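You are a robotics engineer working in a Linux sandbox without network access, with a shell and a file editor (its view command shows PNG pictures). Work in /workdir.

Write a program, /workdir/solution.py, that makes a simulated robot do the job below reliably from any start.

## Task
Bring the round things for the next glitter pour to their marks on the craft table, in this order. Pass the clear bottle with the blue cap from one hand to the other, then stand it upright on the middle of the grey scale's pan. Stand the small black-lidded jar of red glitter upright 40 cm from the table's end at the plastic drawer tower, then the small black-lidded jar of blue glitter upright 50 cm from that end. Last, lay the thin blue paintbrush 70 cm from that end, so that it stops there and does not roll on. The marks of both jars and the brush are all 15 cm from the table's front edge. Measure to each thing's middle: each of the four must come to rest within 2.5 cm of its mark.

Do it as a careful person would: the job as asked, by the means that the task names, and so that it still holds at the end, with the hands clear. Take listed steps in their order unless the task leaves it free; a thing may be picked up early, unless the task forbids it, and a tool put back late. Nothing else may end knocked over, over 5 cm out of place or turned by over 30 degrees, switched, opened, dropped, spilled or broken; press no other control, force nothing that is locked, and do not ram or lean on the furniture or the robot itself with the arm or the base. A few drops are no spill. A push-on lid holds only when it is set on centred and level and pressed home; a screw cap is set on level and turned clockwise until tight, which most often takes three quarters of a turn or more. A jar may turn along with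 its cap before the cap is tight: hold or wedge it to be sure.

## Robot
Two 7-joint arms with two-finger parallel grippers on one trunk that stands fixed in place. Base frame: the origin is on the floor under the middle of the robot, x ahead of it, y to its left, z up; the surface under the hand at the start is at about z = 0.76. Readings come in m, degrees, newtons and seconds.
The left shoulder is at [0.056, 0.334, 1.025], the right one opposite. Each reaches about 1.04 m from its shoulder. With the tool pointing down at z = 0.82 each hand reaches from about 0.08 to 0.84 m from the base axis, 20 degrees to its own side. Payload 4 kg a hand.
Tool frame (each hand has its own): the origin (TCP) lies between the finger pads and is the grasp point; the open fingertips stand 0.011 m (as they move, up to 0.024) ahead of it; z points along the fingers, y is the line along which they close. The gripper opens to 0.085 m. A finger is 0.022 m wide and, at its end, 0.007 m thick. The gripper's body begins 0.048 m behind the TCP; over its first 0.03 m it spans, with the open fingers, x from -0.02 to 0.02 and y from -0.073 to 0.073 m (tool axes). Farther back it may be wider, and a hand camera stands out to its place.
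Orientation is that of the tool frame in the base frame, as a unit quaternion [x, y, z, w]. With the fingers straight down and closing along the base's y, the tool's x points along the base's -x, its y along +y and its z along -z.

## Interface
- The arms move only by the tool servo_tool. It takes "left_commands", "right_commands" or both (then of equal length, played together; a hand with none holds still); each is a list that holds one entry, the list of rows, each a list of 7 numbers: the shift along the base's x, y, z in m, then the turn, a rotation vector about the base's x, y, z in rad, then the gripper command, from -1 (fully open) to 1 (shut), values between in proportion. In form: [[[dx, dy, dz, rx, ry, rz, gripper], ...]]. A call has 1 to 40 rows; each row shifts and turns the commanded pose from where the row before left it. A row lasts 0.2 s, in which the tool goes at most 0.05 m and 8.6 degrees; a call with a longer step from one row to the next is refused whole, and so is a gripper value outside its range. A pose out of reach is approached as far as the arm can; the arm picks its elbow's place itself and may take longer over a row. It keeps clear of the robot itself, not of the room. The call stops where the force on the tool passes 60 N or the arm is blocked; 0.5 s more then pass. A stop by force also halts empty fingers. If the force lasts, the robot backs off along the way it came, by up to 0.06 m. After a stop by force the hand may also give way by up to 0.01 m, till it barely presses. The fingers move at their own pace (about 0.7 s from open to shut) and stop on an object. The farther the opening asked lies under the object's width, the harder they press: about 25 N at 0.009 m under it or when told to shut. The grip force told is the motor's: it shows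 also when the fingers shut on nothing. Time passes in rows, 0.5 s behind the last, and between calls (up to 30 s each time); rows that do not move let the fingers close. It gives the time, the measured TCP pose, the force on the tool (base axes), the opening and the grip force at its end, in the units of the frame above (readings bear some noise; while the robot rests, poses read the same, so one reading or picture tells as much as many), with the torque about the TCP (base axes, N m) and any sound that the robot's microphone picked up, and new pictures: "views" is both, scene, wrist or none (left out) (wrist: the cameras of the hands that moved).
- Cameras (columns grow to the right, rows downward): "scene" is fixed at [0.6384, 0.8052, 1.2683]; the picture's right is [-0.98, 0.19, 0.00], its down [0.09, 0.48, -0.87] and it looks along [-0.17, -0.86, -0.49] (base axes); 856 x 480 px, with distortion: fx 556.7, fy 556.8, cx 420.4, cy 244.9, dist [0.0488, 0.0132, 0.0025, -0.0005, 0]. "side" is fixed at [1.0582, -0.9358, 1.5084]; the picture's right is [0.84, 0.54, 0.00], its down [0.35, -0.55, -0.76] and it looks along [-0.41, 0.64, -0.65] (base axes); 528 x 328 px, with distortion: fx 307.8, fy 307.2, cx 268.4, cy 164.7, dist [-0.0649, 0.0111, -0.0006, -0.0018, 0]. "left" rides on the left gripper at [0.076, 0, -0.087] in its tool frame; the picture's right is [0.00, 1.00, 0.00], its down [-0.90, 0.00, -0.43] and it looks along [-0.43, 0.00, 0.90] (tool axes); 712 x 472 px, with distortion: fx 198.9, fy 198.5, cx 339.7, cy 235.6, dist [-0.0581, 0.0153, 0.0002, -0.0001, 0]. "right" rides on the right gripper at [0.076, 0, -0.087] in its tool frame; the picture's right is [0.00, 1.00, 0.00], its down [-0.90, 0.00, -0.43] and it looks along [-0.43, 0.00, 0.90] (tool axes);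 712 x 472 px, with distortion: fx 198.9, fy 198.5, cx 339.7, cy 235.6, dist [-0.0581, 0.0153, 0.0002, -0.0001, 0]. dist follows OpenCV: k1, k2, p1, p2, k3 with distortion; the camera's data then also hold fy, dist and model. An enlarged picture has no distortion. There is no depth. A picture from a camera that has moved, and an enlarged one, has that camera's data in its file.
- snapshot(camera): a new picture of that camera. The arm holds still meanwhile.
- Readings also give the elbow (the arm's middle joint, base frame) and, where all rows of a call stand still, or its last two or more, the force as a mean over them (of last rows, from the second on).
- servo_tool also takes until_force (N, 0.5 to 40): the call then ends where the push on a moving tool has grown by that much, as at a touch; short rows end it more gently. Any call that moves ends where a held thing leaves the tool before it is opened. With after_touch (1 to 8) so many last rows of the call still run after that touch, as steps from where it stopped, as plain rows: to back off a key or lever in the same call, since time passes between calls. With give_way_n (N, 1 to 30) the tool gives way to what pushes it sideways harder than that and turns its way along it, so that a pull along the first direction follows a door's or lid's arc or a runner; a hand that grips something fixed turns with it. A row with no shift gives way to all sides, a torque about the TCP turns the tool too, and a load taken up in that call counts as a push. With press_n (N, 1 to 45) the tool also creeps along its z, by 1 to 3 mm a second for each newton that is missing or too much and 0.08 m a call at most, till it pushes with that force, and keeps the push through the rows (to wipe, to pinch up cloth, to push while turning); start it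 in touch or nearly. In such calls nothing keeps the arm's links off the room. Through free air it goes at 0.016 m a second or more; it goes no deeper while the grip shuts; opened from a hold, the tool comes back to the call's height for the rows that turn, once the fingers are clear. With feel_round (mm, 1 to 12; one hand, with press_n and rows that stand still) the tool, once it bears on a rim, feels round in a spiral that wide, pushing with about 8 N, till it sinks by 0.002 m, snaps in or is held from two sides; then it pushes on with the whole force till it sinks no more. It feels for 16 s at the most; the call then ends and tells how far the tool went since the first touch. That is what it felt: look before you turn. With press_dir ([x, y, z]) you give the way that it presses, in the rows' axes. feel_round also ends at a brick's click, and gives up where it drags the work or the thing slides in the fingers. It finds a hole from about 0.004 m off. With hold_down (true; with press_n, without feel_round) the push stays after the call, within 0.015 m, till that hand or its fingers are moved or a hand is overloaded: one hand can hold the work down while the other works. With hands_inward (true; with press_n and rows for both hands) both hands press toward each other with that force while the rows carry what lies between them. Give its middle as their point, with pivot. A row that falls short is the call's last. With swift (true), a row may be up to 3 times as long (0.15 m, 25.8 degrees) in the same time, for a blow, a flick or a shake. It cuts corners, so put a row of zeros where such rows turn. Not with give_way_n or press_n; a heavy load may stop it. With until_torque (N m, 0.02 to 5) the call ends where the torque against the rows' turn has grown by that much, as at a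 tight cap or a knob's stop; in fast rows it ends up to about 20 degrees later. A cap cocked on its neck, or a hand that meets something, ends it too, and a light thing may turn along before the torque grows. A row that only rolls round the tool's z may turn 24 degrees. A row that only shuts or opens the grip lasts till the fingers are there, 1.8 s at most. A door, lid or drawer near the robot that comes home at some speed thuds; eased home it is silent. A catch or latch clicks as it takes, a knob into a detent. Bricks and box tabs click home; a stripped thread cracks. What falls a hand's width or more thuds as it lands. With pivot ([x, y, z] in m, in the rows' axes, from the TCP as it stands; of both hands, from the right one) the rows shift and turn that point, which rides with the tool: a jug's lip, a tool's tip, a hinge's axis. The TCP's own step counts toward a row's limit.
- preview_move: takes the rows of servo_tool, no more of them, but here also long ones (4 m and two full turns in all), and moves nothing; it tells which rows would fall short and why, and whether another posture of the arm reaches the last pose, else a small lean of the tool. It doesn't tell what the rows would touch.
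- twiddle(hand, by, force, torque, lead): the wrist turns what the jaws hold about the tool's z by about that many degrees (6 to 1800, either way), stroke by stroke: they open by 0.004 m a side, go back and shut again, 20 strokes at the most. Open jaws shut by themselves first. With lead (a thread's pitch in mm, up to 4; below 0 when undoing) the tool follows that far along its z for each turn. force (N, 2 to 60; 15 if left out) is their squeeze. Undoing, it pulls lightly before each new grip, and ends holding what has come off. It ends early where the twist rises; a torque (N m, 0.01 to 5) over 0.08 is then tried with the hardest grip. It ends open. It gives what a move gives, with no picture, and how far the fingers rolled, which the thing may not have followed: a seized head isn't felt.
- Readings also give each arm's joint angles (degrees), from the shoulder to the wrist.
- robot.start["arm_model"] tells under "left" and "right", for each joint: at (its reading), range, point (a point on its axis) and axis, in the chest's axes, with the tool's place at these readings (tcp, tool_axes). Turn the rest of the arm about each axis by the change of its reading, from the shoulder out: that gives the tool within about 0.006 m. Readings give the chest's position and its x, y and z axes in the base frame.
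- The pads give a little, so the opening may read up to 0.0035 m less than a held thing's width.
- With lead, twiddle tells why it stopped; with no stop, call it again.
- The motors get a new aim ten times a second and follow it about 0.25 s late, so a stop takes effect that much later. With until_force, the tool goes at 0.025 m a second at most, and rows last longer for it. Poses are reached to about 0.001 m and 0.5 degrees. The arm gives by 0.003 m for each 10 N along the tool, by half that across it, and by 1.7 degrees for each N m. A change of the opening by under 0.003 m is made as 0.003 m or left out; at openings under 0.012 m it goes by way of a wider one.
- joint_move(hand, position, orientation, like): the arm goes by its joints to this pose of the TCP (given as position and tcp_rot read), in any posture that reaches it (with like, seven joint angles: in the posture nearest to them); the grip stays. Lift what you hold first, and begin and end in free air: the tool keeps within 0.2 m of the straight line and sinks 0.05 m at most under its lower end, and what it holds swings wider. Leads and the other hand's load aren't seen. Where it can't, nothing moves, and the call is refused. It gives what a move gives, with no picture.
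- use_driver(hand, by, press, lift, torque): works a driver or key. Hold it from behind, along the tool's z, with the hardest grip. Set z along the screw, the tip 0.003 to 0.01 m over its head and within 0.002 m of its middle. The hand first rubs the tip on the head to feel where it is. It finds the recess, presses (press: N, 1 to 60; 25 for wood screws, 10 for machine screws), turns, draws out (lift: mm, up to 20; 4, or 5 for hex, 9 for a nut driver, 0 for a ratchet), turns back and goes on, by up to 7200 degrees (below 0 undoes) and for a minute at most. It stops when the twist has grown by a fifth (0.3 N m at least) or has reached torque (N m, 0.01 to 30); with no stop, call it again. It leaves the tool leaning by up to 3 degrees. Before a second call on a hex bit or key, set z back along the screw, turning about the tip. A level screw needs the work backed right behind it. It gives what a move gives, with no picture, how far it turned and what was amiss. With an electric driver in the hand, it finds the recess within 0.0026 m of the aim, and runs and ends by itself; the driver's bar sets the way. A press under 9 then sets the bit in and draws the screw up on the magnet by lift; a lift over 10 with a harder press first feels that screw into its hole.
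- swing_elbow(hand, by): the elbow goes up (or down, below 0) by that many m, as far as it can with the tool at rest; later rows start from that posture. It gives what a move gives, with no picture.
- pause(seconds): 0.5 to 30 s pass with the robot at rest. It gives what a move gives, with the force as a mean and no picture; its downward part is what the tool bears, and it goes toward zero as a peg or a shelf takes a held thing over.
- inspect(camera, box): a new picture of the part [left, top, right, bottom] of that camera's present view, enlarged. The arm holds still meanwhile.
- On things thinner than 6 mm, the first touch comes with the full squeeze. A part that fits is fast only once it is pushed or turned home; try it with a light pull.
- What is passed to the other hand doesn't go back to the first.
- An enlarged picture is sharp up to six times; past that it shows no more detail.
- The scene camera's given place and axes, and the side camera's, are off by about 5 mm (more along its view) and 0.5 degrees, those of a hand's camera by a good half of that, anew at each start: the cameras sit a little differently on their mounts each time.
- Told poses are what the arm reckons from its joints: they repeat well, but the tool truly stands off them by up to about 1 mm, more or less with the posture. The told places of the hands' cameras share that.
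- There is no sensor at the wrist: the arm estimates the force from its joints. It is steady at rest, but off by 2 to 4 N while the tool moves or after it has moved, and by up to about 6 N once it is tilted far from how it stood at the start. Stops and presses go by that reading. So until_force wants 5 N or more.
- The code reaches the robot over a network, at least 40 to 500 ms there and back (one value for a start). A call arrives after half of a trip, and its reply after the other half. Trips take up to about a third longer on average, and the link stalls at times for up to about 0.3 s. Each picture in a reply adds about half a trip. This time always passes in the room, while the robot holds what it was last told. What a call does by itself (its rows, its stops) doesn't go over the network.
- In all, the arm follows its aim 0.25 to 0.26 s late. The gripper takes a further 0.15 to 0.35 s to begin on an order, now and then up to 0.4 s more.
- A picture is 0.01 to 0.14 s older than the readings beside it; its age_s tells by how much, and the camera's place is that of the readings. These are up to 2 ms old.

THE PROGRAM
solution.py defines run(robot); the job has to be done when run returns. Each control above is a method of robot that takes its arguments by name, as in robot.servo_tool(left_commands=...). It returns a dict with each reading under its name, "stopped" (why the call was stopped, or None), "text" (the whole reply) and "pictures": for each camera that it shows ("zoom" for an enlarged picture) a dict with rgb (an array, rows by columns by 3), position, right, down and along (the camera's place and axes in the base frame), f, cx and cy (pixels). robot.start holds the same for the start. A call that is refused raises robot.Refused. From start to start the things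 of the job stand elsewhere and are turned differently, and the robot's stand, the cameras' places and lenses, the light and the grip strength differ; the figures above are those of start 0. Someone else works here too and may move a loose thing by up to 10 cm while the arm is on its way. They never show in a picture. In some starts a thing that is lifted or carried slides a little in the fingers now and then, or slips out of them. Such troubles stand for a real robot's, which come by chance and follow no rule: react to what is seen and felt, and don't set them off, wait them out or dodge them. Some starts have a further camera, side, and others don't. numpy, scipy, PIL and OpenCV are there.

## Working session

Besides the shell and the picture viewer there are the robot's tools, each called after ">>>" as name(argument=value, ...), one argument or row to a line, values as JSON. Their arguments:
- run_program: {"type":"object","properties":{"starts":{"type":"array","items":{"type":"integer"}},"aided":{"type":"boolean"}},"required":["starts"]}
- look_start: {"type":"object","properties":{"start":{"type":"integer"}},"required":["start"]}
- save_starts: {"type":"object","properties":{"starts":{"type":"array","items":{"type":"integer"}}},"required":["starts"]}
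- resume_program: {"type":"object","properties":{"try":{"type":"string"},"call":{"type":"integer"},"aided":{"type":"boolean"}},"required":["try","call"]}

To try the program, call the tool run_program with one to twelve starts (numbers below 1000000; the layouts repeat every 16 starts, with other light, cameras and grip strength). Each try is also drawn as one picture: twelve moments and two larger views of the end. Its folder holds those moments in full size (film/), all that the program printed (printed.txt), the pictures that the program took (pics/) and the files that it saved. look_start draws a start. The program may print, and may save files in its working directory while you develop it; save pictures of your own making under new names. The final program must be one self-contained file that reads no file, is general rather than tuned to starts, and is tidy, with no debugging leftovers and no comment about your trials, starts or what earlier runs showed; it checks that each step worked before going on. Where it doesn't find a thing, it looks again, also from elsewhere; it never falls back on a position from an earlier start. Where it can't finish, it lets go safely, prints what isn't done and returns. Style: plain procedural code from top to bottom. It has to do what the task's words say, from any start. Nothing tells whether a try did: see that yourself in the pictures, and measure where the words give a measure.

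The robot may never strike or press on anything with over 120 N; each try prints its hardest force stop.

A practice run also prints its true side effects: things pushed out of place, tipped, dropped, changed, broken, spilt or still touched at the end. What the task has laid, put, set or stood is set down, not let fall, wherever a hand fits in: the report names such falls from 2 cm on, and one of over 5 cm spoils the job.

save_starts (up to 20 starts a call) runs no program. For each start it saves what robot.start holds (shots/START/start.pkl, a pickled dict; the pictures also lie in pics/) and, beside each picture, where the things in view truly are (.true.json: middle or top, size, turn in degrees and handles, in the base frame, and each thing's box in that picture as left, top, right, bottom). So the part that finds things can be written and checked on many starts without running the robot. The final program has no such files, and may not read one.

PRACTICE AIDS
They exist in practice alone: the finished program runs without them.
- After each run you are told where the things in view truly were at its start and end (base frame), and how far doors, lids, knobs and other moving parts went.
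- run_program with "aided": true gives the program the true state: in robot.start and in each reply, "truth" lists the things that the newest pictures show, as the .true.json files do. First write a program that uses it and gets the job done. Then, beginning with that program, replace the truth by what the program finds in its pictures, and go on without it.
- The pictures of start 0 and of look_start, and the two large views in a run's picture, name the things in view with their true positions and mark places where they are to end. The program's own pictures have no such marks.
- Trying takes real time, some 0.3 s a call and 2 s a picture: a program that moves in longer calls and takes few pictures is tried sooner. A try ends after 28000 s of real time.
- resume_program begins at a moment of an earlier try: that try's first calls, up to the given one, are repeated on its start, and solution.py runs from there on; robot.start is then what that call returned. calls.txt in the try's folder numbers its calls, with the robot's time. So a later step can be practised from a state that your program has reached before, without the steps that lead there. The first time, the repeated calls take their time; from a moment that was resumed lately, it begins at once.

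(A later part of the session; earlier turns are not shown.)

>>> run_program(
  starts=[46,35,41,39,55,18],
)

```text
start 46: the program ran to its end; ended at 258 s after 134 calls; force stops 0; side effects: none; picture: runs/009_start46/film.png
truly, at the start (base frame, m): resin bottle middle [0.657, -0.158, 0.834], turned 23.0 degrees; kitchen scale pan top [0.813, 0.32, 0.778], turned -90.0 degrees; red glitter jar middle [0.67, 0.13, 0.784], turned -90.0 degrees; table front strip top [0.54, -0.15, 0.76], turned -90.0 degrees; blue glitter jar middle [0.67, 0.02, 0.784], turned -90.0 degrees; art brush middle [0.558, -0.225, 0.765], turned -90.0 degrees; lid middle [0.657, -0.158, 0.903], turned 23.0 degrees; lid middle [0.67, 0.02, 0.806], turned -90.0 degrees; lid middle [0.67, 0.13, 0.806], turned -90.0 degrees; resin l letter middle [0.769, -0.023, 0.766], turned -90.0 degrees; charm mould left edge middle [0.795, -0.118, 0.762], turned to 0.0 degrees (shut 0.0, open 80.0); charm mould middle [0.795, -0.18, 0.764], turned -90.0 degrees; letter mould right edge middle [0.794, -0.018, 0.765], turned to 0.0 degrees (shut 0.0, open 80.0); round flag charm middle [0.822, -0.138, 0.765], turned -90.0 degrees; charm mould right edge middle [0.795, -0.243, 0.762], turned to -0.0 degrees (shut 0.0, open 80.0); white resin blank middle [0.823, -0.218, 0.765], turned -90.0 degrees
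truly, at the end (base frame, m): resin bottle middle [0.815, 0.318, 0.852], turned -173.0 degrees; kitchen scale pan top [0.813, 0.32, 0.778], turned -90.0 degrees; red glitter jar middle [0.556, 0.353, 0.784], turned -102.0 degrees; table front strip top [0.54, -0.15, 0.76], turned -90.0 degrees; blue glitter jar middle [0.557, 0.253, 0.784], turned -92.0 degrees; art brush middle [0.557, 0.052, 0.765], turned -90.0 degrees; lid middle [0.556, 0.353, 0.806], turned -102.0 degrees; lid middle [0.557, 0.253, 0.806], turned -92.0 degrees; lid middle [0.62, 0.44, 0.806], turned -90.0 degrees; silver glitter jar middle [0.62, 0.44, 0.784], turned -90.0 degrees; lid middle [0.815, 0.318, 0.921], turned -173.0 degrees; stir stick middle [0.534, 0.582, 0.761], turned -94.0 degrees; kitchen scale tare button middle [0.709, 0.265, 0.779], slid to -0.0 (shut 0.0, open 0.002); stir stick middle [0.566, 0.59, 0.761], turned -89.0 degrees; stir stick middle [0.598, 0.582, 0.761], turned -92.0 degrees; mixing cup middle [0.75, 0.5, 0.803], turned -90.0 degrees
truly, parts that move: charm mould left edge turns from 0 (shut) to 80 (open) degrees: 0 at the start, 0 to 0 on the way, 0 at the end; letter mould right edge turns from 0 (shut) to 80 (open) degrees: 0 at the start, 0 to 0 on the way, 0 at the end; charm mould right edge turns from 0 (shut) to 80 (open) degrees: -0 at the start, -0 to -0 on the way, -0 at the end; kitchen scale tare button slides from 0 (shut) to 2 (open) mm: -0 at the start, -0 to -0 on the way, -0 at the end; timer dial turns from 0 (shut) to 355 (open) degrees: 0 at the start, 0 to 0 on the way, 0 at the end; letter mould left edge turns from 0 (shut) to 80 (open) degrees: 0 at the start, 0 to 0 on the way, 0 at the end
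The bottle is 4 mm from its mark.
The red jar is 0 mm from its mark.
The blue jar is 1 mm from its mark.
The brush is 0 mm from its mark.
All four things are at their marks.

start 35: the program ran to its end; ended at 254 s after 161 calls; force stops 0; side effects: none; picture: runs/009_start35/film.png
truly, at the start (base frame, m): resin bottle middle [0.448, -0.201, 0.834], turned -164.0 degrees; kitchen scale pan top [0.813, 0.32, 0.778], turned -90.0 degrees; red glitter jar middle [0.67, 0.13, 0.784], turned -90.0 degrees; table front strip top [0.54, -0.15, 0.76], turned -90.0 degrees; blue glitter jar middle [0.67, 0.02, 0.784], turned -90.0 degrees; art brush middle [0.578, -0.195, 0.765], turned -90.0 degrees; lid middle [0.448, -0.201, 0.903], turned -164.0 degrees; lid middle [0.67, 0.02, 0.806], turned -90.0 degrees; lid middle [0.62, 0.44, 0.806], turned -90.0 degrees; lid middle [0.67, 0.13, 0.806], turned -90.0 degrees; silver glitter jar middle [0.62, 0.44, 0.784], turned -90.0 degrees; resin l letter middle [0.769, -0.024, 0.766], turned -90.0 degrees; kitchen scale tare button middle [0.709, 0.265, 0.779], slid to -0.0 (shut 0.0, open 0.002); charm mould left edge middle [0.795, -0.118, 0.762], turned to 0.0 degrees (shut 0.0, open 80.0); letter mould right edge middle [0.794, -0.018, 0.765], turned to 0.0 degrees (shut 0.0, open 80.0); charm mould middle [0.795, -0.18, 0.764], turned -90.0 degrees
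truly, at the end (base frame, m): resin bottle middle [0.808, 0.316, 0.852], turned -3.0 degrees; kitchen scale pan top [0.813, 0.32, 0.778], turned -90.0 degrees; red glitter jar middle [0.56, 0.352, 0.784], turned -102.0 degrees; table front strip top [0.54, -0.15, 0.76], turned -90.0 degrees; blue glitter jar middle [0.56, 0.254, 0.784], turned -93.0 degrees; art brush middle [0.561, 0.053, 0.765], turned -89.0 degrees; lid middle [0.56, 0.352, 0.806], turned -102.0 degrees; lid middle [0.56, 0.254, 0.806], turned -93.0 degrees; lid middle [0.62, 0.44, 0.806], turned -90.0 degrees; silver glitter jar middle [0.62, 0.44, 0.784], turned -90.0 degrees; lid middle [0.808, 0.316, 0.921], turned -3.0 degrees; stir stick middle [0.534, 0.582, 0.761], turned -94.0 degrees; kitchen scale tare button middle [0.709, 0.265, 0.779], slid to -0.0 (shut 0.0, open 0.002); stir stick middle [0.566, 0.59, 0.761], turned -89.0 degrees; stir stick middle [0.598, 0.582, 0.761], turned -92.0 degrees; mixing cup middle [0.75, 0.5, 0.803], turned -90.0 degrees
truly, parts that move: kitchen scale tare button slides from 0 (shut) to 2 (open) mm: -0 at the start, -0 to -0 on the way, -0 at the end; charm mould left edge turns from 0 (shut) to 80 (open) degrees: 0 at the start, 0 to 0 on the way, 0 at the end; letter mould right edge turns from 0 (shut) to 80 (open) degrees: 0 at the start, 0 to 0 on the way, 0 at the end; timer dial turns from 0 (shut) to 355 (open) degrees: 0 at the start, 0 to 0 on the way, 0 at the end; letter mould left edge turns from 0 (shut) to 80 (open) degrees: 0 at the start, 0 to 0 on the way, 0 at the end; charm mould right edge turns from 0 (shut) to 80 (open) degrees: -0 at the start, -0 to -0 on the way, -0 at the end
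The bottle is 6 mm from its mark.
The red jar is 3 mm from its mark.
The blue jar is 1 mm from its mark.
Setback with the brush: it has slipped from the right hand.
The brush is 2 mm from its mark.
All four things are at their marks.

start 41: the program ran to its end; ended at 221 s after 137 calls; force stops 0; side effects: none; picture: runs/009_start41/film.png
truly, at the start (base frame, m): resin bottle middle [0.591, -0.119, 0.834], turned -32.0 degrees; kitchen scale pan top [0.813, 0.22, 0.778], turned -90.0 degrees; red glitter jar middle [0.67, 0.03, 0.784], turned -90.0 degrees; table front strip top [0.54, -0.25, 0.76], turned -90.0 degrees; blue glitter jar middle [0.67, -0.08, 0.784], turned -90.0 degrees; art brush middle [0.594, -0.291, 0.765], turned -90.0 degrees; lid middle [0.591, -0.119, 0.903], turned -32.0 degrees; lid middle [0.67, -0.08, 0.806], turned -90.0 degrees; lid middle [0.62, 0.34, 0.806], turned -90.0 degrees; silver glitter jar middle [0.62, 0.34, 0.784], turned -90.0 degrees; lid middle [0.67, 0.03, 0.806], turned -90.0 degrees; resin l letter middle [0.769, -0.123, 0.766], turned -90.0 degrees; stir stick middle [0.534, 0.482, 0.761], turned -94.0 degrees; charm mould left edge middle [0.795, -0.218, 0.762], turned to 0.0 degrees (shut 0.0, open 80.0); kitchen scale tare button middle [0.709, 0.165, 0.779], slid to -0.0 (shut 0.0, open 0.002); letter mould right edge middle [0.794, -0.118, 0.765], turned to 0.0 degrees (shut 0.0, open 80.0)
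truly, at the end (base frame, m): resin bottle middle [0.815, 0.221, 0.852], turned 126.0 degrees; kitchen scale pan top [0.813, 0.22, 0.778], turned -90.0 degrees; red glitter jar middle [0.554, 0.251, 0.784], turned -94.0 degrees; table front strip top [0.54, -0.25, 0.76], turned -90.0 degrees; blue glitter jar middle [0.553, 0.149, 0.784], turned -86.0 degrees; art brush middle [0.55, -0.052, 0.765], turned -91.0 degrees; lid middle [0.554, 0.251, 0.806], turned -94.0 degrees; lid middle [0.62, 0.34, 0.806], turned -90.0 degrees; silver glitter jar middle [0.62, 0.34, 0.784], turned -90.0 degrees; stir stick middle [0.534, 0.482, 0.761], turned -94.0 degrees; lid middle [0.553, 0.149, 0.806], turned -86.0 degrees; timer dial middle [0.465, 0.59, 0.808], turned to 0.0 degrees (shut 0.0, open 355.0); stir stick middle [0.566, 0.49, 0.761], turned -89.0 degrees; stir stick middle [0.598, 0.482, 0.761], turned -92.0 degrees; kitchen timer middle [0.465, 0.59, 0.777], turned -90.0 degrees; stir stick middle [0.63, 0.49, 0.761], turned -87.0 degrees
truly, parts that move: charm mould left edge turns from 0 (shut) to 80 (open) degrees: 0 at the start, 0 to 0 on the way, 0 at the end; kitchen scale tare button slides from 0 (shut) to 2 (open) mm: -0 at the start, -0 to -0 on the way, -0 at the end; letter mould right edge turns from 0 (shut) to 80 (open) degrees: 0 at the start, 0 to 0 on the way, 0 at the end; timer dial turns from 0 (shut) to 355 (open) degrees: 0 at the start, 0 to 0 on the way, 0 at the end; letter mould left edge turns from 0 (shut) to 80 (open) degrees: 0 at the start, 0 to 0 on the way, 0 at the end; charm mould right edge turns from 0 (shut) to 80 (open) degrees: -0 at the start, -0 to -0 on the way, -0 at the end
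The bottle is 4 mm from its mark.
The red jar is 0 mm from its mark.
The blue jar is 1 mm from its mark.
The brush is 1 mm from its mark.
All four things are at their marks.

start 39: the program ran to its end; ended at 233 s after 134 calls; force stops 0; side effects: none; picture: runs/009_start39/film.png
truly, at the start (base frame, m): resin bottle middle [0.529, -0.243, 0.834], turned -86.0 degrees; kitchen scale pan top [0.713, 0.27, 0.778], turned -90.0 degrees; red glitter jar middle [0.57, 0.08, 0.784], turned -90.0 degrees; table front strip top [0.44, -0.2, 0.76], turned -90.0 degrees; blue glitter jar middle [0.57, -0.03, 0.784], turned -90.0 degrees; art brush middle [0.47, -0.265, 0.765], turned -90.0 degrees; lid middle [0.529, -0.243, 0.903], turned -86.0 degrees; lid middle [0.52, 0.39, 0.806], turned -90.0 degrees; silver glitter jar middle [0.52, 0.39, 0.784], turned -90.0 degrees; kitchen scale tare button middle [0.609, 0.215, 0.779], slid to -0.0 (shut 0.0, open 0.002); mixing cup middle [0.65, 0.45, 0.803], turned -90.0 degrees; kitchen scale middle [0.695, 0.27, 0.769], turned -90.0 degrees; lid middle [0.57, 0.08, 0.806], turned -90.0 degrees; lid middle [0.57, -0.03, 0.806], turned -90.0 degrees; stir stick middle [0.498, 0.532, 0.761], turned -92.0 degrees; stir stick middle [0.53, 0.54, 0.761], turned -87.0 degrees
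truly, at the end (base frame, m): resin bottle middle [0.708, 0.269, 0.852], turned 77.0 degrees; kitchen scale pan top [0.713, 0.27, 0.778], turned -90.0 degrees; red glitter jar middle [0.46, 0.302, 0.784], turned -93.0 degrees; table front strip top [0.44, -0.2, 0.76], turned -90.0 degrees; blue glitter jar middle [0.46, 0.202, 0.784], turned -85.0 degrees; art brush middle [0.461, 0.0, 0.765], turned -90.0 degrees; lid middle [0.46, 0.302, 0.806], turned -93.0 degrees; lid middle [0.52, 0.39, 0.806], turned -90.0 degrees; lid middle [0.708, 0.269, 0.921], turned 77.0 degrees; silver glitter jar middle [0.52, 0.39, 0.784], turned -90.0 degrees; lid middle [0.46, 0.202, 0.806], turned -85.0 degrees; mixing cup middle [0.65, 0.45, 0.803], turned -90.0 degrees; kitchen scale tare button middle [0.609, 0.215, 0.779], slid to -0.0 (shut 0.0, open 0.002); stir stick middle [0.498, 0.532, 0.761], turned -92.0 degrees; stir stick middle [0.434, 0.532, 0.761], turned -94.0 degrees; stir stick middle [0.466, 0.54, 0.761], turned -89.0 degrees
truly, parts that move: kitchen scale tare button slides from 0 (shut) to 2 (open) mm: -0 at the start, -0 to -0 on the way, -0 at the end; timer dial turns from 0 (shut) to 355 (open) degrees: 0 at the start, 0 to 0 on the way, 0 at the end; letter mould left edge turns from 0 (shut) to 80 (open) degrees: 0 at the start, 0 to 0 on the way, 0 at the end; charm mould right edge turns from 0 (shut) to 80 (open) degrees: -0 at the start, -0 to -0 on the way, -0 at the end; charm mould left edge turns from 0 (shut) to 80 (open) degrees: 0 at the start, 0 to 0 on the way, 0 at the end; letter mould right edge turns from 0 (shut) to 80 (open) degrees: 0 at the start, 0 to 0 on the way, 0 at the end
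The bottle is 4 mm from its mark.
The red jar is 1 mm from its mark.
The blue jar is 1 mm from its mark.
The brush is 2 mm from its mark.
All four things are at their marks.

start 55: the program ran to its end; ended at 233 s after 135 calls; force stops 0; side effects: none; picture: runs/009_start55/film.png
truly, at the start (base frame, m): resin bottle middle [0.529, -0.243, 0.834], turned -86.0 degrees; kitchen scale pan top [0.713, 0.27, 0.778], turned -90.0 degrees; red glitter jar middle [0.57, 0.08, 0.784], turned -90.0 degrees; table front strip top [0.44, -0.2, 0.76], turned -90.0 degrees; blue glitter jar middle [0.57, -0.03, 0.784], turned -90.0 degrees; art brush middle [0.47, -0.265, 0.765], turned -90.0 degrees; lid middle [0.529, -0.243, 0.903], turned -86.0 degrees; lid middle [0.52, 0.39, 0.806], turned -90.0 degrees; lid middle [0.57, -0.03, 0.806], turned -90.0 degrees; silver glitter jar middle [0.52, 0.39, 0.784], turned -90.0 degrees; kitchen scale tare button middle [0.609, 0.215, 0.779], slid to -0.0 (shut 0.0, open 0.002); mixing cup middle [0.65, 0.45, 0.803], turned -90.0 degrees; kitchen scale middle [0.695, 0.27, 0.769], turned -90.0 degrees; resin l letter middle [0.669, -0.074, 0.766], turned -90.0 degrees; lid middle [0.57, 0.08, 0.806], turned -90.0 degrees; charm mould left edge middle [0.695, -0.168, 0.762], turned to 0.0 degrees (shut 0.0, open 80.0)
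truly, at the end (base frame, m): resin bottle middle [0.715, 0.268, 0.852], turned 83.0 degrees; kitchen scale pan top [0.713, 0.27, 0.778], turned -90.0 degrees; red glitter jar middle [0.459, 0.302, 0.784], turned -94.0 degrees; table front strip top [0.44, -0.2, 0.76], turned -90.0 degrees; blue glitter jar middle [0.458, 0.202, 0.784], turned -85.0 degrees; art brush middle [0.46, -0.002, 0.765], turned -90.0 degrees; lid middle [0.52, 0.39, 0.806], turned -90.0 degrees; lid middle [0.459, 0.302, 0.806], turned -94.0 degrees; lid middle [0.715, 0.268, 0.921], turned 83.0 degrees; silver glitter jar middle [0.52, 0.39, 0.784], turned -90.0 degrees; lid middle [0.458, 0.202, 0.806], turned -85.0 degrees; mixing cup middle [0.65, 0.45, 0.803], turned -90.0 degrees; kitchen scale tare button middle [0.609, 0.215, 0.779], slid to -0.0 (shut 0.0, open 0.002); stir stick middle [0.498, 0.532, 0.761], turned -92.0 degrees; stir stick middle [0.434, 0.532, 0.761], turned -94.0 degrees; stir stick middle [0.466, 0.54, 0.761], turned -89.0 degrees
truly, parts that move: kitchen scale tare button slides from 0 (shut) to 2 (open) mm: -0 at the start, -0 to -0 on the way, -0 at the end; charm mould left edge turns from 0 (shut) to 80 (open) degrees: 0 at the start, 0 to 0 on the way, 0 at the end; letter mould right edge turns from 0 (shut) to 80 (open) degrees: 0 at the start, 0 to 0 on the way, 0 at the end; timer dial turns from 0 (shut) to 355 (open) degrees: 0 at the start, 0 to 0 on the way, 0 at the end; letter mould left edge turns from 0 (shut) to 80 (open) degrees: 0 at the start, 0 to 0 on the way, 0 at the end; charm mould right edge turns from 0 (shut) to 80 (open) degrees: -0 at the start, -0 to -0 on the way, -0 at the end
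The bottle is 4 mm from its mark.
The red jar is 1 mm from its mark.
The blue jar is 1 mm from its mark.
The brush is 2 mm from its mark.
All four things are at their marks.

start 18: the program ran to its end; ended at 232 s after 135 calls; force stops 0; side effects: none; picture: runs/009_start18/film.png
truly, at the start (base frame, m): resin bottle middle [0.498, 0.033, 0.834], turned -73.0 degrees; kitchen scale pan top [0.713, 0.22, 0.778], turned -90.0 degrees; red glitter jar middle [0.57, 0.03, 0.784], turned -90.0 degrees; table front strip top [0.44, -0.25, 0.76], turned -90.0 degrees; blue glitter jar middle [0.57, -0.08, 0.784], turned -90.0 degrees; art brush middle [0.488, -0.305, 0.765], turned -90.0 degrees; lid middle [0.498, 0.033, 0.903], turned -73.0 degrees; lid middle [0.57, -0.08, 0.806], turned -90.0 degrees; lid middle [0.52, 0.34, 0.806], turned -90.0 degrees; lid middle [0.57, 0.03, 0.806], turned -90.0 degrees; silver glitter jar middle [0.52, 0.34, 0.784], turned -90.0 degrees; kitchen scale tare button middle [0.609, 0.165, 0.779], slid to -0.0 (shut 0.0, open 0.002); resin l letter middle [0.669, -0.123, 0.766], turned -90.0 degrees; kitchen scale middle [0.695, 0.22, 0.769], turned -90.0 degrees; letter mould right edge middle [0.694, -0.118, 0.765], turned to 0.0 degrees (shut 0.0, open 80.0); mixing cup middle [0.65, 0.4, 0.803], turned -90.0 degrees
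truly, at the end (base frame, m): resin bottle middle [0.708, 0.217, 0.852], turned 68.0 degrees; kitchen scale pan top [0.713, 0.22, 0.778], turned -90.0 degrees; red glitter jar middle [0.457, 0.254, 0.784], turned -89.0 degrees; table front strip top [0.44, -0.25, 0.76], turned -90.0 degrees; blue glitter jar middle [0.457, 0.153, 0.784], turned -81.0 degrees; art brush middle [0.456, -0.048, 0.765], turned -90.0 degrees; lid middle [0.52, 0.34, 0.806], turned -90.0 degrees; lid middle [0.457, 0.254, 0.806], turned -89.0 degrees; silver glitter jar middle [0.52, 0.34, 0.784], turned -90.0 degrees; lid middle [0.708, 0.217, 0.921], turned 68.0 degrees; mixing cup middle [0.65, 0.4, 0.803], turned -90.0 degrees; lid middle [0.457, 0.153, 0.806], turned -81.0 degrees; stir stick middle [0.498, 0.482, 0.761], turned -92.0 degrees; stir stick middle [0.434, 0.482, 0.761], turned -94.0 degrees; stir stick middle [0.466, 0.49, 0.761], turned -89.0 degrees; stir stick middle [0.53, 0.49, 0.761], turned -87.0 degrees
truly, parts that move: kitchen scale tare button slides from 0 (shut) to 2 (open) mm: -0 at the start, -0 to -0 on the way, -0 at the end; letter mould right edge turns from 0 (shut) to 80 (open) degrees: 0 at the start, 0 to 0 on the way, 0 at the end; timer dial turns from 0 (shut) to 355 (open) degrees: 0 at the start, 0 to 0 on the way, 0 at the end; letter mould left edge turns from 0 (shut) to 80 (open) degrees: 0 at the start, 0 to 0 on the way, 0 at the end; charm mould left edge turns from 0 (shut) to 80 (open) degrees: 0 at the start, 0 to 0 on the way, 0 at the end; charm mould right edge turns from 0 (shut) to 80 (open) degrees: -0 at the start, -0 to -0 on the way, -0 at the end
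The bottle is 5 mm from its mark.
The red jar is 1 mm from its mark.
The blue jar is 1 mm from its mark.
The brush is 2 mm from its mark.
All four things are at their marks.
```

```bash
cd /workdir && ls && cat build.sh lg.sh dev/instr.py && sed -n 1,400p main.py
```

```text
__pycache__
build.sh
dev
lg.sh
m.py
main.py
mont.py
pics
runs
shots
solution.py
src
start0
summ.py
t.py
t2.py
v
#!/bin/sh
cd /workdir; if [ "$1" = clean ]; then cp main.py solution.py; else cat main.py dev/instr.py "$@" > solution.py; fi; python3 -m py_compile solution.py && echo built
#!/bin/sh
sed 's/  */ /g; s/ F \[[^]]*\]//; s/np.float64//g' /workdir/runs/$1/log.txt | cut -c1-${4:-170} | sed -n "${2:-1},${3:-400}p"


# ---- development instrumentation (not part of the final program)
_LOG = open('log.txt', 'w')
def _log(*a): print(*a, file=_LOG, flush=True)
def _short(v):
    if isinstance(v, dict): return '' if 'robot' in v else '<pic>' if 'rgb' in v else '{' + ','.join(f'{k}:{_short(x)}' for k, x in v.items()) + '}'
    if isinstance(v, np.ndarray): return str(np.round(v, 4).tolist()) if v.size < 9 else '<arr>'
    if isinstance(v, (list, tuple)): return '(' + ','.join(_short(x) for x in v) + ')'
    if isinstance(v, (float, np.floating)): return '%.3f' % v
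    return str(v)
def _wrap(name):
    f = globals()[name]
    def g(*a, **k):
        try:
            r = f(*a, **k)
        except Exception as e:
            _log(name, _short(a), 'RAISED', repr(e)[:300]); raise
        if name in ('try_move', 'set_opening'):
            n, h = a[0]['now'], a[1]
            _log(n['clock'], name.replace('try_','') + ('' if r is None or r else ' SHORT'), h, np.round(n[h + '_position'], 3), np.round(aim_of(a[0], h)), 'j', np.round(n[h + '_joint angles']).astype(int), 'w', n[h + '_width'], 'F', n[h + '_ft_force'], (n['stopped'] or '')[:110])
        elif name == 'measure_table':
            _log('corner', a[0]['corner'], a[0]['inward'])
        elif name == 'keep_bottle_up':
            _log('  rest', a[0]['loads'])
        else:
            _log('  ', name, _short(a), '->', _short(r))
        return r
    globals()[name] = g
for _n in ('try_move', 'set_opening', 'mount_error', 'find_edge', 'find_scale', 'sight', 'search', 'search_jar', 'label_colour', 'route', 'measure_table', 'keep_bottle_up', 'check_marks', 'confirm'):
    _wrap(_n)
"""Brings the resin bottle, two glitter jars and a paintbrush to their marks on the craft table.

Everything is found with the hand cameras. Lengths are in m and angles in degrees; a heading
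is a level direction, counted from the base's x toward its y.
"""
import cv2
import numpy as np
from scipy import ndimage
from scipy.spatial.transform import Rotation

TABLE = 0.76
CLEAR_HEIGHT = 1.0
LOOKOUT_HEIGHT = 1.08
SIDES = {"left": 1, "right": -1}
SHOULDER = np.array([0.056, 0.334])
FULL_OPENING = 0.085
SIDEWAYS_POSTURE = [-40, 30, 0, 100, 120, -95, -40]

MARK_DEPTH = 0.15
MARK_DISTANCES = {"red jar": 0.40, "blue jar": 0.50, "brush": 0.70}
PLACING_TOLERANCE = 0.012
FINAL_TOLERANCE = 0.02
ATTEMPTS = 6

SCALE_SIZE = np.array([0.22, 0.17])
SCALE_HEIGHT = 0.018
PAN_SHIFT = 0.018
BOTTLE_RADIUS = 0.029
BOTTLE_HEIGHT = 0.151
CAP_RADIUS = 0.016
JAR_RADIUS = 0.02
JAR_HEIGHT = 0.051
BRUSH_RADIUS = 0.0045

# For a grasp from above: the tool's heights over the thing's foot at which it looks (the last is
# that of the grasp), the opening on the way down, the thing's width there and how far it is lifted.
GRASPS = {
    "bottle": {"heights": (0.24, 0.185, 0.152), "opening": 0.07, "width": 0.031, "lift": 0.033},
    "jar": {"heights": (0.13, 0.08, 0.035), "opening": 0.07, "width": 0.039, "lift": 0.025},
    "brush": {"heights": (0.17, 0.06, 0.026), "opening": 0.04, "width": 0.008, "lift": 0.02},
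}


class Setback(Exception):
    """A step has not worked."""


# ---------------------------------------------------------------- geometry

def unit(heading):
    return np.array([np.cos(np.radians(heading)), np.sin(np.radians(heading))])


def heading_of(vector):
    return np.degrees(np.arctan2(vector[1], vector[0]))


def distance(a, b):
    return np.linalg.norm(np.subtract(a, b), axis=-1)


def ramp(values, low, high):
    return np.clip((values - low) / (high - low), 0, 1)


def densest_strip(points, headings, width):
    """The points in the fullest straight strip that lies across one of the headings."""
    best = points[:0]
    for heading in headings if len(points) else []:
        depths = points @ unit(heading)
        ordered = np.sort(depths)
        counts = np.searchsorted(ordered, ordered + width) - np.arange(len(points))
        if counts.max() > len(best):
            low = ordered[counts.argmax()]
            best = points[(depths >= low) & (depths < low + width)]
    return best


def main_direction(points):
    return np.linalg.svd(points - points.mean(0), full_matrices=False)[2][0]


def on_table(job, depth, from_end):
    """The point that lies so far from the table's front edge and so far from its end at the tower."""
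    return job["corner"] + depth * unit(job["inward"]) + from_end * unit(job["inward"] - 90)


def mark_of(job, name):
    return job["pan"] if name == "bottle" else on_table(job, MARK_DEPTH, MARK_DISTANCES[name])


def on_scale(job, xy):
    offset = xy - job["pan"] + PAN_SHIFT * unit(job["scale heading"])
    return (np.abs([offset @ unit(job["scale heading"] + turn) for turn in (0, 90)]) < SCALE_SIZE / 2).all()


def route(job, start, goal, room):
    """The corners of a short path over the table's bare front that keeps `room` from the other jars."""
    jars = np.reshape(job["jars"], (-1, 2))
    needed = np.minimum(room, np.minimum(distance(jars, start), distance(jars, goal)))

    def cost(via):
        path = np.vstack([np.linspace(start, via, 30), np.linspace(via, goal, 30)])
        shortfall = np.maximum(needed - distance(path[:, None], jars).min(0), 0).sum()
        return distance(start, via) + distance(via, goal) + 30 * shortfall

    from_end = (start - job["corner"]) @ unit(job["inward"] - 90)
    vias = [on_table(job, depth, from_end + shift)
            for depth in np.arange(0.06, 0.21, 0.02) for shift in np.arange(-0.12, 0.13, 0.02)]
    via = min(vias, key=cost)
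    return [via, goal] if cost(via) < cost(goal) - 0.01 else [goal]


# ---------------------------------------------------------------- pictures

def project(pic, points):
    """Pixel columns and rows of base-frame points; far outside the picture for those behind the lens."""
    rays = np.asarray(points) - pic["position"]
    depth = np.maximum(rays @ pic["along"], 1e-3)
    x, y = rays @ pic["right"] / depth, rays @ pic["down"] / depth
    k1, k2, p1, p2, k3 = pic.get("dist", np.zeros(5))
    r2 = np.minimum(x * x + y * y, 6.0)
    gain = 1 + r2 * (k1 + r2 * (k2 + r2 * k3))
    u = x * gain + 2 * p1 * x * y + p2 * (r2 + 2 * x * x)
    v = y * gain + 2 * p2 * x * y + p1 * (r2 + 2 * y * y)
    return np.stack([pic["cx"] + pic["f"] * u, pic["cy"] + pic.get("fy", pic["f"]) * v], -1)


def sample(pic, points):
    """The colours at a grid of points (the table's white is 1), and which of the points are in view."""
    pixels = np.clip(project(pic, points), -9, 9999).astype(np.float32)
    colour = cv2.remap(pic["rgb"].astype(np.float32), pixels, None, cv2.INTER_LINEAR) / pic["white"]
    return colour, cv2.remap(pic["clear"], pixels, None, cv2.INTER_NEAREST) > 0


def top_view(pic, centre, half, z, step, heading=0.0):
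    """The picture laid on the level plane at z: colours, what is in view, and each cell's x and y."""
    along, across = (np.arange(-extent, extent, step) for extent in np.broadcast_to(half, 2))
    grid = centre + along[:, None, None] * unit(heading) + across[None, :, None] * unit(heading + 90)
    return *sample(pic, np.dstack([grid, np.full(grid.shape[:2], z)])), grid


def front_view(pic, xy, half, heights):
    """The colours on the upright plane through xy that faces the camera, one row for each height."""
    across = xy + np.linspace(-half, half, 41)[:, None] * unit(heading_of(xy - pic["position"][:2]) + 90)
    return sample(pic, [[(*point, z) for point in across] for z in heights])[0]


def prepare(pic, position, rotation, opening):
    """Masks the hand's own gripper out of its picture and takes the table's colour as white."""
    pic = dict(pic, clear=np.ones(pic["rgb"].shape[:2], np.uint8), white=np.ones(3, np.float32))
    gap, tip = opening / 2, 0.028 - 0.16 * opening
    finger = [(gap - 0.001, tip), (gap + 0.009, tip), (gap + 0.014, -0.03), (gap - 0.002, -0.03)]
    link = [(gap - 0.002, -0.02), (gap + 0.022, -0.022), (0.07, -0.085), (0.005, -0.085)]
    palm = [(0.0, -0.05), (0.04, -0.05), (0.04, -0.09), (0.0, -0.09)]
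    for side in (-1, 1):
        for outline, thickness in ((finger, 0.012), (link, 0.017), (palm, 0.006)):
            corners = [(x, side * y, z) for x in (-thickness, thickness) for y, z in outline]
            pixels = project(pic, position + rotation.apply(corners)).astype(np.int32)
            cv2.fillConvexPoly(pic["clear"], cv2.convexHull(pixels), 0)
    colour, seen, _ = top_view(pic, position[:2], 0.25, TABLE, 0.005)
    colour = colour[seen] if seen.any() else colour.reshape(-1, 3)
    paleness = colour.min(1)
    low, high = np.percentile(paleness, [55, 90])
    pic["white"] = np.maximum(np.median(colour[(paleness >= low) & (paleness <= high)], 0), 1)
    return pic


def mount_error(pic, position, rotation, opening):
    """How far, in the tool's axes, the camera sits from its told place, judged by the open fingertips."""
    inner, outer, half, tip, out = opening / 2, opening / 2 + 0.007, 0.011, 0.0085, 0.001
    edges = [((half, inner + out, tip), (half, outer - out, tip), (out, 0, out)),
             ((half - out, inner, tip), (out - half, inner, tip), (0, -out, 0)),
             ((half, outer, tip - out), (half, outer, tip - 0.011), (0, out, 0)),
             ((-half, inner, tip - 0.003), (-half, inner, tip - 0.025), (0, -out, 0))]
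    rims = [np.vstack([(np.linspace(a, b, 8) + np.multiply(across, normal)) * [1, side, 1]
                       for a, b, normal in edges for side in (-1, 1)]) for across in (1, -1)]
    error = np.zeros(3)
    for step in (0.001, 0.00025):
        shifts = error + step * (np.indices((21, 21, 21)).reshape(3, -1).T - 10)
        beside, on = (sample(pic, position + rotation.apply(rim) - rotation.apply(shifts)[:, None])[0] for rim in rims)
        contrast = (beside - on).mean((1, 2))
        error = shifts[contrast.argmax()]
    return error if contrast.max() > 0.35 else None


def blueness(colour):
    return (colour[..., 2] - colour[..., 0]) / (colour[..., 2] + colour[..., 0] + 0.1)


def blue_hue(colour):
    """0 for pure blue, 1 for cyan, below 0 for purple."""
    return (colour[..., 1] - colour[..., 0]) / np.maximum(colour[..., 2] - colour[..., 0], 0.01)


def cap_likeness(colour):
    hue = blue_hue(colour)
    return ramp(blueness(colour), 0.1, 0.3) * ramp(hue, 0.35, 0.45) * ramp(hue, 1.05, 0.9)


def lid_likeness(colour):
    return ramp(colour.max(-1), 0.65, 0.3)


def find_discs(pic, likeness, radius, z, centre, half):
    """The tops of upright round things at height z, the clearest first.

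    Only the rim that is turned away from the camera counts: the thing's own body shows
    behind the rest of it.
    """
    step, margin = 0.001, 0.003
    colour, seen, grid = top_view(pic, centre, np.add(half, radius + margin), z, step)
    like = cv2.GaussianBlur(likeness(colour).astype(np.float32), (0, 0), 1.5)
    slant = ((grid - pic["position"][:2]) / (pic["position"][2] - z)).astype(np.float32)
    contrast, weight = np.zeros((2, *like.shape), np.float32)
    for way in map(unit, range(0, 360, 12)):
        inner, outer = (tuple(np.rint(-way * (radius + m) / step).astype(int)) for m in (-margin, margin))
        counts = ramp(slant @ way, -0.15, 0.0)
        visible = np.roll(seen, outer, (0, 1))
        contrast += counts * visible * (np.roll(like, inner, (0, 1)) - np.roll(like, outer, (0, 1)))
        weight += counts * np.where(visible, 1, 0.5)
    size = 2 * int((radius - margin) / step) + 1
    disc = cv2.getStructuringElement(cv2.MORPH_ELLIPSE, (size, size)).astype(np.float32)
    score = cv2.filter2D(like * seen, -1, disc / disc.sum()) * contrast / weight
    score[(np.abs(grid - centre) > half).any(-1)] = 0
    found = []
    while score.max() > 0.48:
        found.append(grid.reshape(-1, 2)[score.argmax()])
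        score[distance(grid, found[-1]) < 1.7 * radius] = 0
    return found


def find_lids(pic, centre, half):
    return find_discs(pic, lid_likeness, JAR_RADIUS, TABLE + JAR_HEIGHT, centre, half)


def find_edge(pic, outward):
    """A point on the table's edge that faces about `outward`, and the way it truly faces, or None.

    The edge is where the white top gives way to the wooden floor.
    """
    step = 0.002
    colour, seen, grid = top_view(pic, pic["position"][:2], 0.36, TABLE, step, outward)
    brown = -blueness(colour)
    patches, _ = ndimage.label(ndimage.binary_opening(seen & (brown > 0.08), np.ones((11, 11))))
    floor = (patches > 0) & (np.bincount(patches.ravel())[patches] * step ** 2 > 0.01)
    white = seen & (np.abs(brown) < 0.08) & (colour.min(-1) > 0.55)
    border = (np.diff(floor.astype(int), axis=0, prepend=1) > 0) & np.roll(white, 3, 0) & np.roll(white, 7, 0)
    points = densest_strip(grid[border], outward + np.arange(-15, 15.1, 0.5), 0.006)
    if len(points) * step < 0.08:
        return None
    skew = (heading_of(main_direction(points)) - outward) % 180 - 90
    return points.mean(0) - unit(outward) * step / 2, outward + skew


def find_scale(pic, centre, half):
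    """The middle of the scale's pan and the heading from its display to the pan, or None.

    The scale is the grey rectangle of its size; the display takes up its near end.
    """
    step = 0.002
    long, wide = np.rint(SCALE_SIZE / 2 / step).astype(int)
    outline = np.zeros((2, 2 * long + 1, 2 * wide + 1), np.float32)
    outline[0, [0, -1], 10:-10] = outline[1, 10:-10, [0, -1]] = 1
    outline /= outline.sum()
    best, found = 0.66, None
    for heading in range(-30, 31, 3):
        colour, seen, grid = top_view(pic, centre, half + SCALE_SIZE / 2, TABLE + SCALE_HEIGHT, step, heading)
        light = colour.mean(-1)
        slopes = np.gradient(np.log(np.clip(light, 0.3, 1.1)))
        edges = sum(cv2.filter2D(ramp(np.abs(slope), 0, 0.04) * seen, -1, sides, borderType=cv2.BORDER_CONSTANT)
                    for slope, sides in zip(slopes, outline))
        grey = seen & (np.ptp(colour, axis=-1) < 0.1) & (light > 0.35) & (light < 0.87)
        score = edges * ramp(cv2.blur(grey.astype(np.float32), (2 * wide, 2 * long)), 0.3, 0.6)
        if score.max() > best:
            best, found = score.max(), (grid.reshape(-1, 2)[score.argmax()] + PAN_SHIFT * unit(heading), heading)
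    return found


# The three functions below look within `half` of `centre`. They give the thing's middle, the height
# of its foot and, for the brush, the heading from its bristles to its handle; or None.

def sight_bottle(job, pic, centre, half):
    for cap in find_discs(pic, cap_likeness, CAP_RADIUS, TABLE + SCALE_HEIGHT + BOTTLE_HEIGHT, centre, half):
        if on_scale(job, cap):
            return {"xy": cap, "foot": TABLE + SCALE_HEIGHT}
    caps = find_discs(pic, cap_likeness, CAP_RADIUS, TABLE + BOTTLE_HEIGHT, centre, half)
    return {"xy": caps[0], "foot": TABLE} if caps else None


def sight_jar(job, pic, centre, half):
    """Takes the nearest lid that does not belong to one of the other jars."""
    lids = [lid for lid in find_lids(pic, centre, half) if all(distance(lid, jar) > 0.025 for jar in job["jars"])]
    return {"xy": min(lids, key=lambda lid: distance(lid, centre)), "foot": TABLE} if lids else None


def sight_brush(job, pic, centre, half):
    """Takes the thin blue stripe of the handle's length, which is thickest toward the bristles."""
    colour, seen, grid = top_view(pic, centre, np.add(half, 0.12), TABLE + BRUSH_RADIUS, 0.001)
    paint = seen & (blueness(colour) > 0.09) & (blue_hue(colour) < 0.5)
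    labels, _ = ndimage.label(cv2.dilate(paint.astype(np.uint8), np.ones((5, 5))))
    best, found = 500, None
    for label, box in enumerate(ndimage.find_objects(labels), 1):
        patch = grid[box][(labels[box] == label) & paint[box]]
        points = densest_strip(patch, range(180), 0.011) if len(patch) > best else patch
        if len(points) <= max(best, 0.7 * len(patch)):
            continue
        middle, way = points.mean(0), main_direction(points)
        along = (points - middle) @ way
        if 0.135 < np.ptp(along) < 0.19:
            way = way * np.sign(along.max() + along.min())
            best, found = len(points), {"xy": middle - 0.016 * way, "foot": TABLE, "heading": heading_of(way)}
    return found


SIGHTS = {"bottle": sight_bottle, "jar": sight_jar, "brush": sight_brush}


def label_colour(job, hand, pic, xy):
    """The colour of the band on a jar's label in an enlarged picture: "red", "blue" or None."""
    rim = [(*xy + 0.035 * unit(heading), z) for heading in range(0, 360, 45) for z in (TABLE, TABLE + JAR_HEIGHT)]
    pixels = np.clip(project(pic, rim), 0, pic["clear"].shape[::-1])
    box = [int(value) for value in (*pixels.min(0), *pixels.max(0))]
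    zoom = job["robot"].inspect(camera=hand, box=box)["pictures"]["zoom"]
    zoom = dict(zoom, white=pic["white"], clear=np.ones(zoom["rgb"].shape[:2], np.uint8))
    face = xy - JAR_RADIUS * unit(heading_of(xy - pic["position"][:2]))
    colour = front_view(zoom, face, JAR_RADIUS, TABLE + np.arange(0.01, 0.06, 0.001))
    red = np.mean(colour[..., 0] > 1.7 * colour[..., 1:].max(-1) + 0.1)
    blue = np.mean((blueness(colour) > 0.3) & (np.abs(blue_hue(colour) - 0.2) < 0.2))
    if max(red, blue) < 0.012 + 2 * min(red, blue):
        return None
    return "red" if red > blue else "blue"


# ---------------------------------------------------------------- arms

def tool_rotation(heading, dip):
    """The fingers point along the heading, `dip` below level, and the camera rides on their upper side."""
    level, down = unit(dip)
    ahead, across = [*level * unit(heading), -down], [*unit(heading - 90), 0]
    return Rotation.from_matrix(np.column_stack([np.cross(across, ahead), across, ahead]))


def position_of(job, hand):
    return np.array(job["now"][hand + "_position"])


def rotation_of(job, hand):
    return Rotation.from_quat(job["now"][hand + "_tcp_rot"])


def aim_of(job, hand):
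    """The tool's heading, within the range through which this wrist can roll, and its dip."""
    _, across, ahead = rotation_of(job, hand).as_matrix().T
    lowest = -180 - 45 * SIDES[hand]
    heading = (heading_of(across) + 90 - lowest) % 360 + lowest
    return np.array([heading, heading_of([ahead[:2] @ unit(heading), -ahead[2]])])


def reach_to(hand, xy):
    return xy - SHOULDER * [1, SIDES[hand]]


def within_easy_reach(hand, xy):
    """The nearest place at which the arm can hold the fingers down, turned any way, at the lookout's height."""
    reach = reach_to(hand, xy)
    return xy - reach * max(1 - 0.58 / np.linalg.norm(reach), 0)


def look(job, hand):
    pic, rotation = job["robot"].snapshot(camera=hand)["pictures"][hand], rotation_of(job, hand)
    pic = dict(pic, position=pic["position"] + rotation.apply(job["mount errors"][hand]))
    return prepare(pic, position_of(job, hand), rotation, job["now"][hand + "_width"])


def play(job, hand, rows, **options):
    """Plays rows on one hand, and checks that both hands still have what they held."""
    rows = [[*map(float, row), job["grip"][hand]] for row in rows]
    for first in range(0, len(rows), 40):
        job["now"] = job["robot"].servo_tool(**{hand + "_commands": [rows[first:first + 40]]}, **options)
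        for holder, load in list(job["loads"].items()):
            if job["now"][holder + "_width"] < load["width"] - 0.005:
                del job["loads"][holder]
                raise Setback(f"it has slipped from the {holder} hand")
        if job["now"]["stopped"]:
            break


def set_opening(job, hand, opening):
    job["grip"][hand] = float(1 - 2 * min(opening / FULL_OPENING, 1))
    play(job, hand, [np.zeros(6)])


def try_move(job, hand, xy=None, z=None, aim=None, step=0.04, **options):
    """Moves the tool in a straight line and tells whether it got there; what is left out stays as it is."""
    start, rotation, old = position_of(job, hand), rotation_of(job, hand), aim_of(job, hand)
    goal = np.array([*(start[:2] if xy is None else xy), start[2] if z is None else z])
    new = old if aim is None else np.array(aim)
    lean = (rotation * tool_rotation(*old).inv()).as_rotvec()
    turn = distance(old, new) + np.degrees(np.linalg.norm(lean))
```

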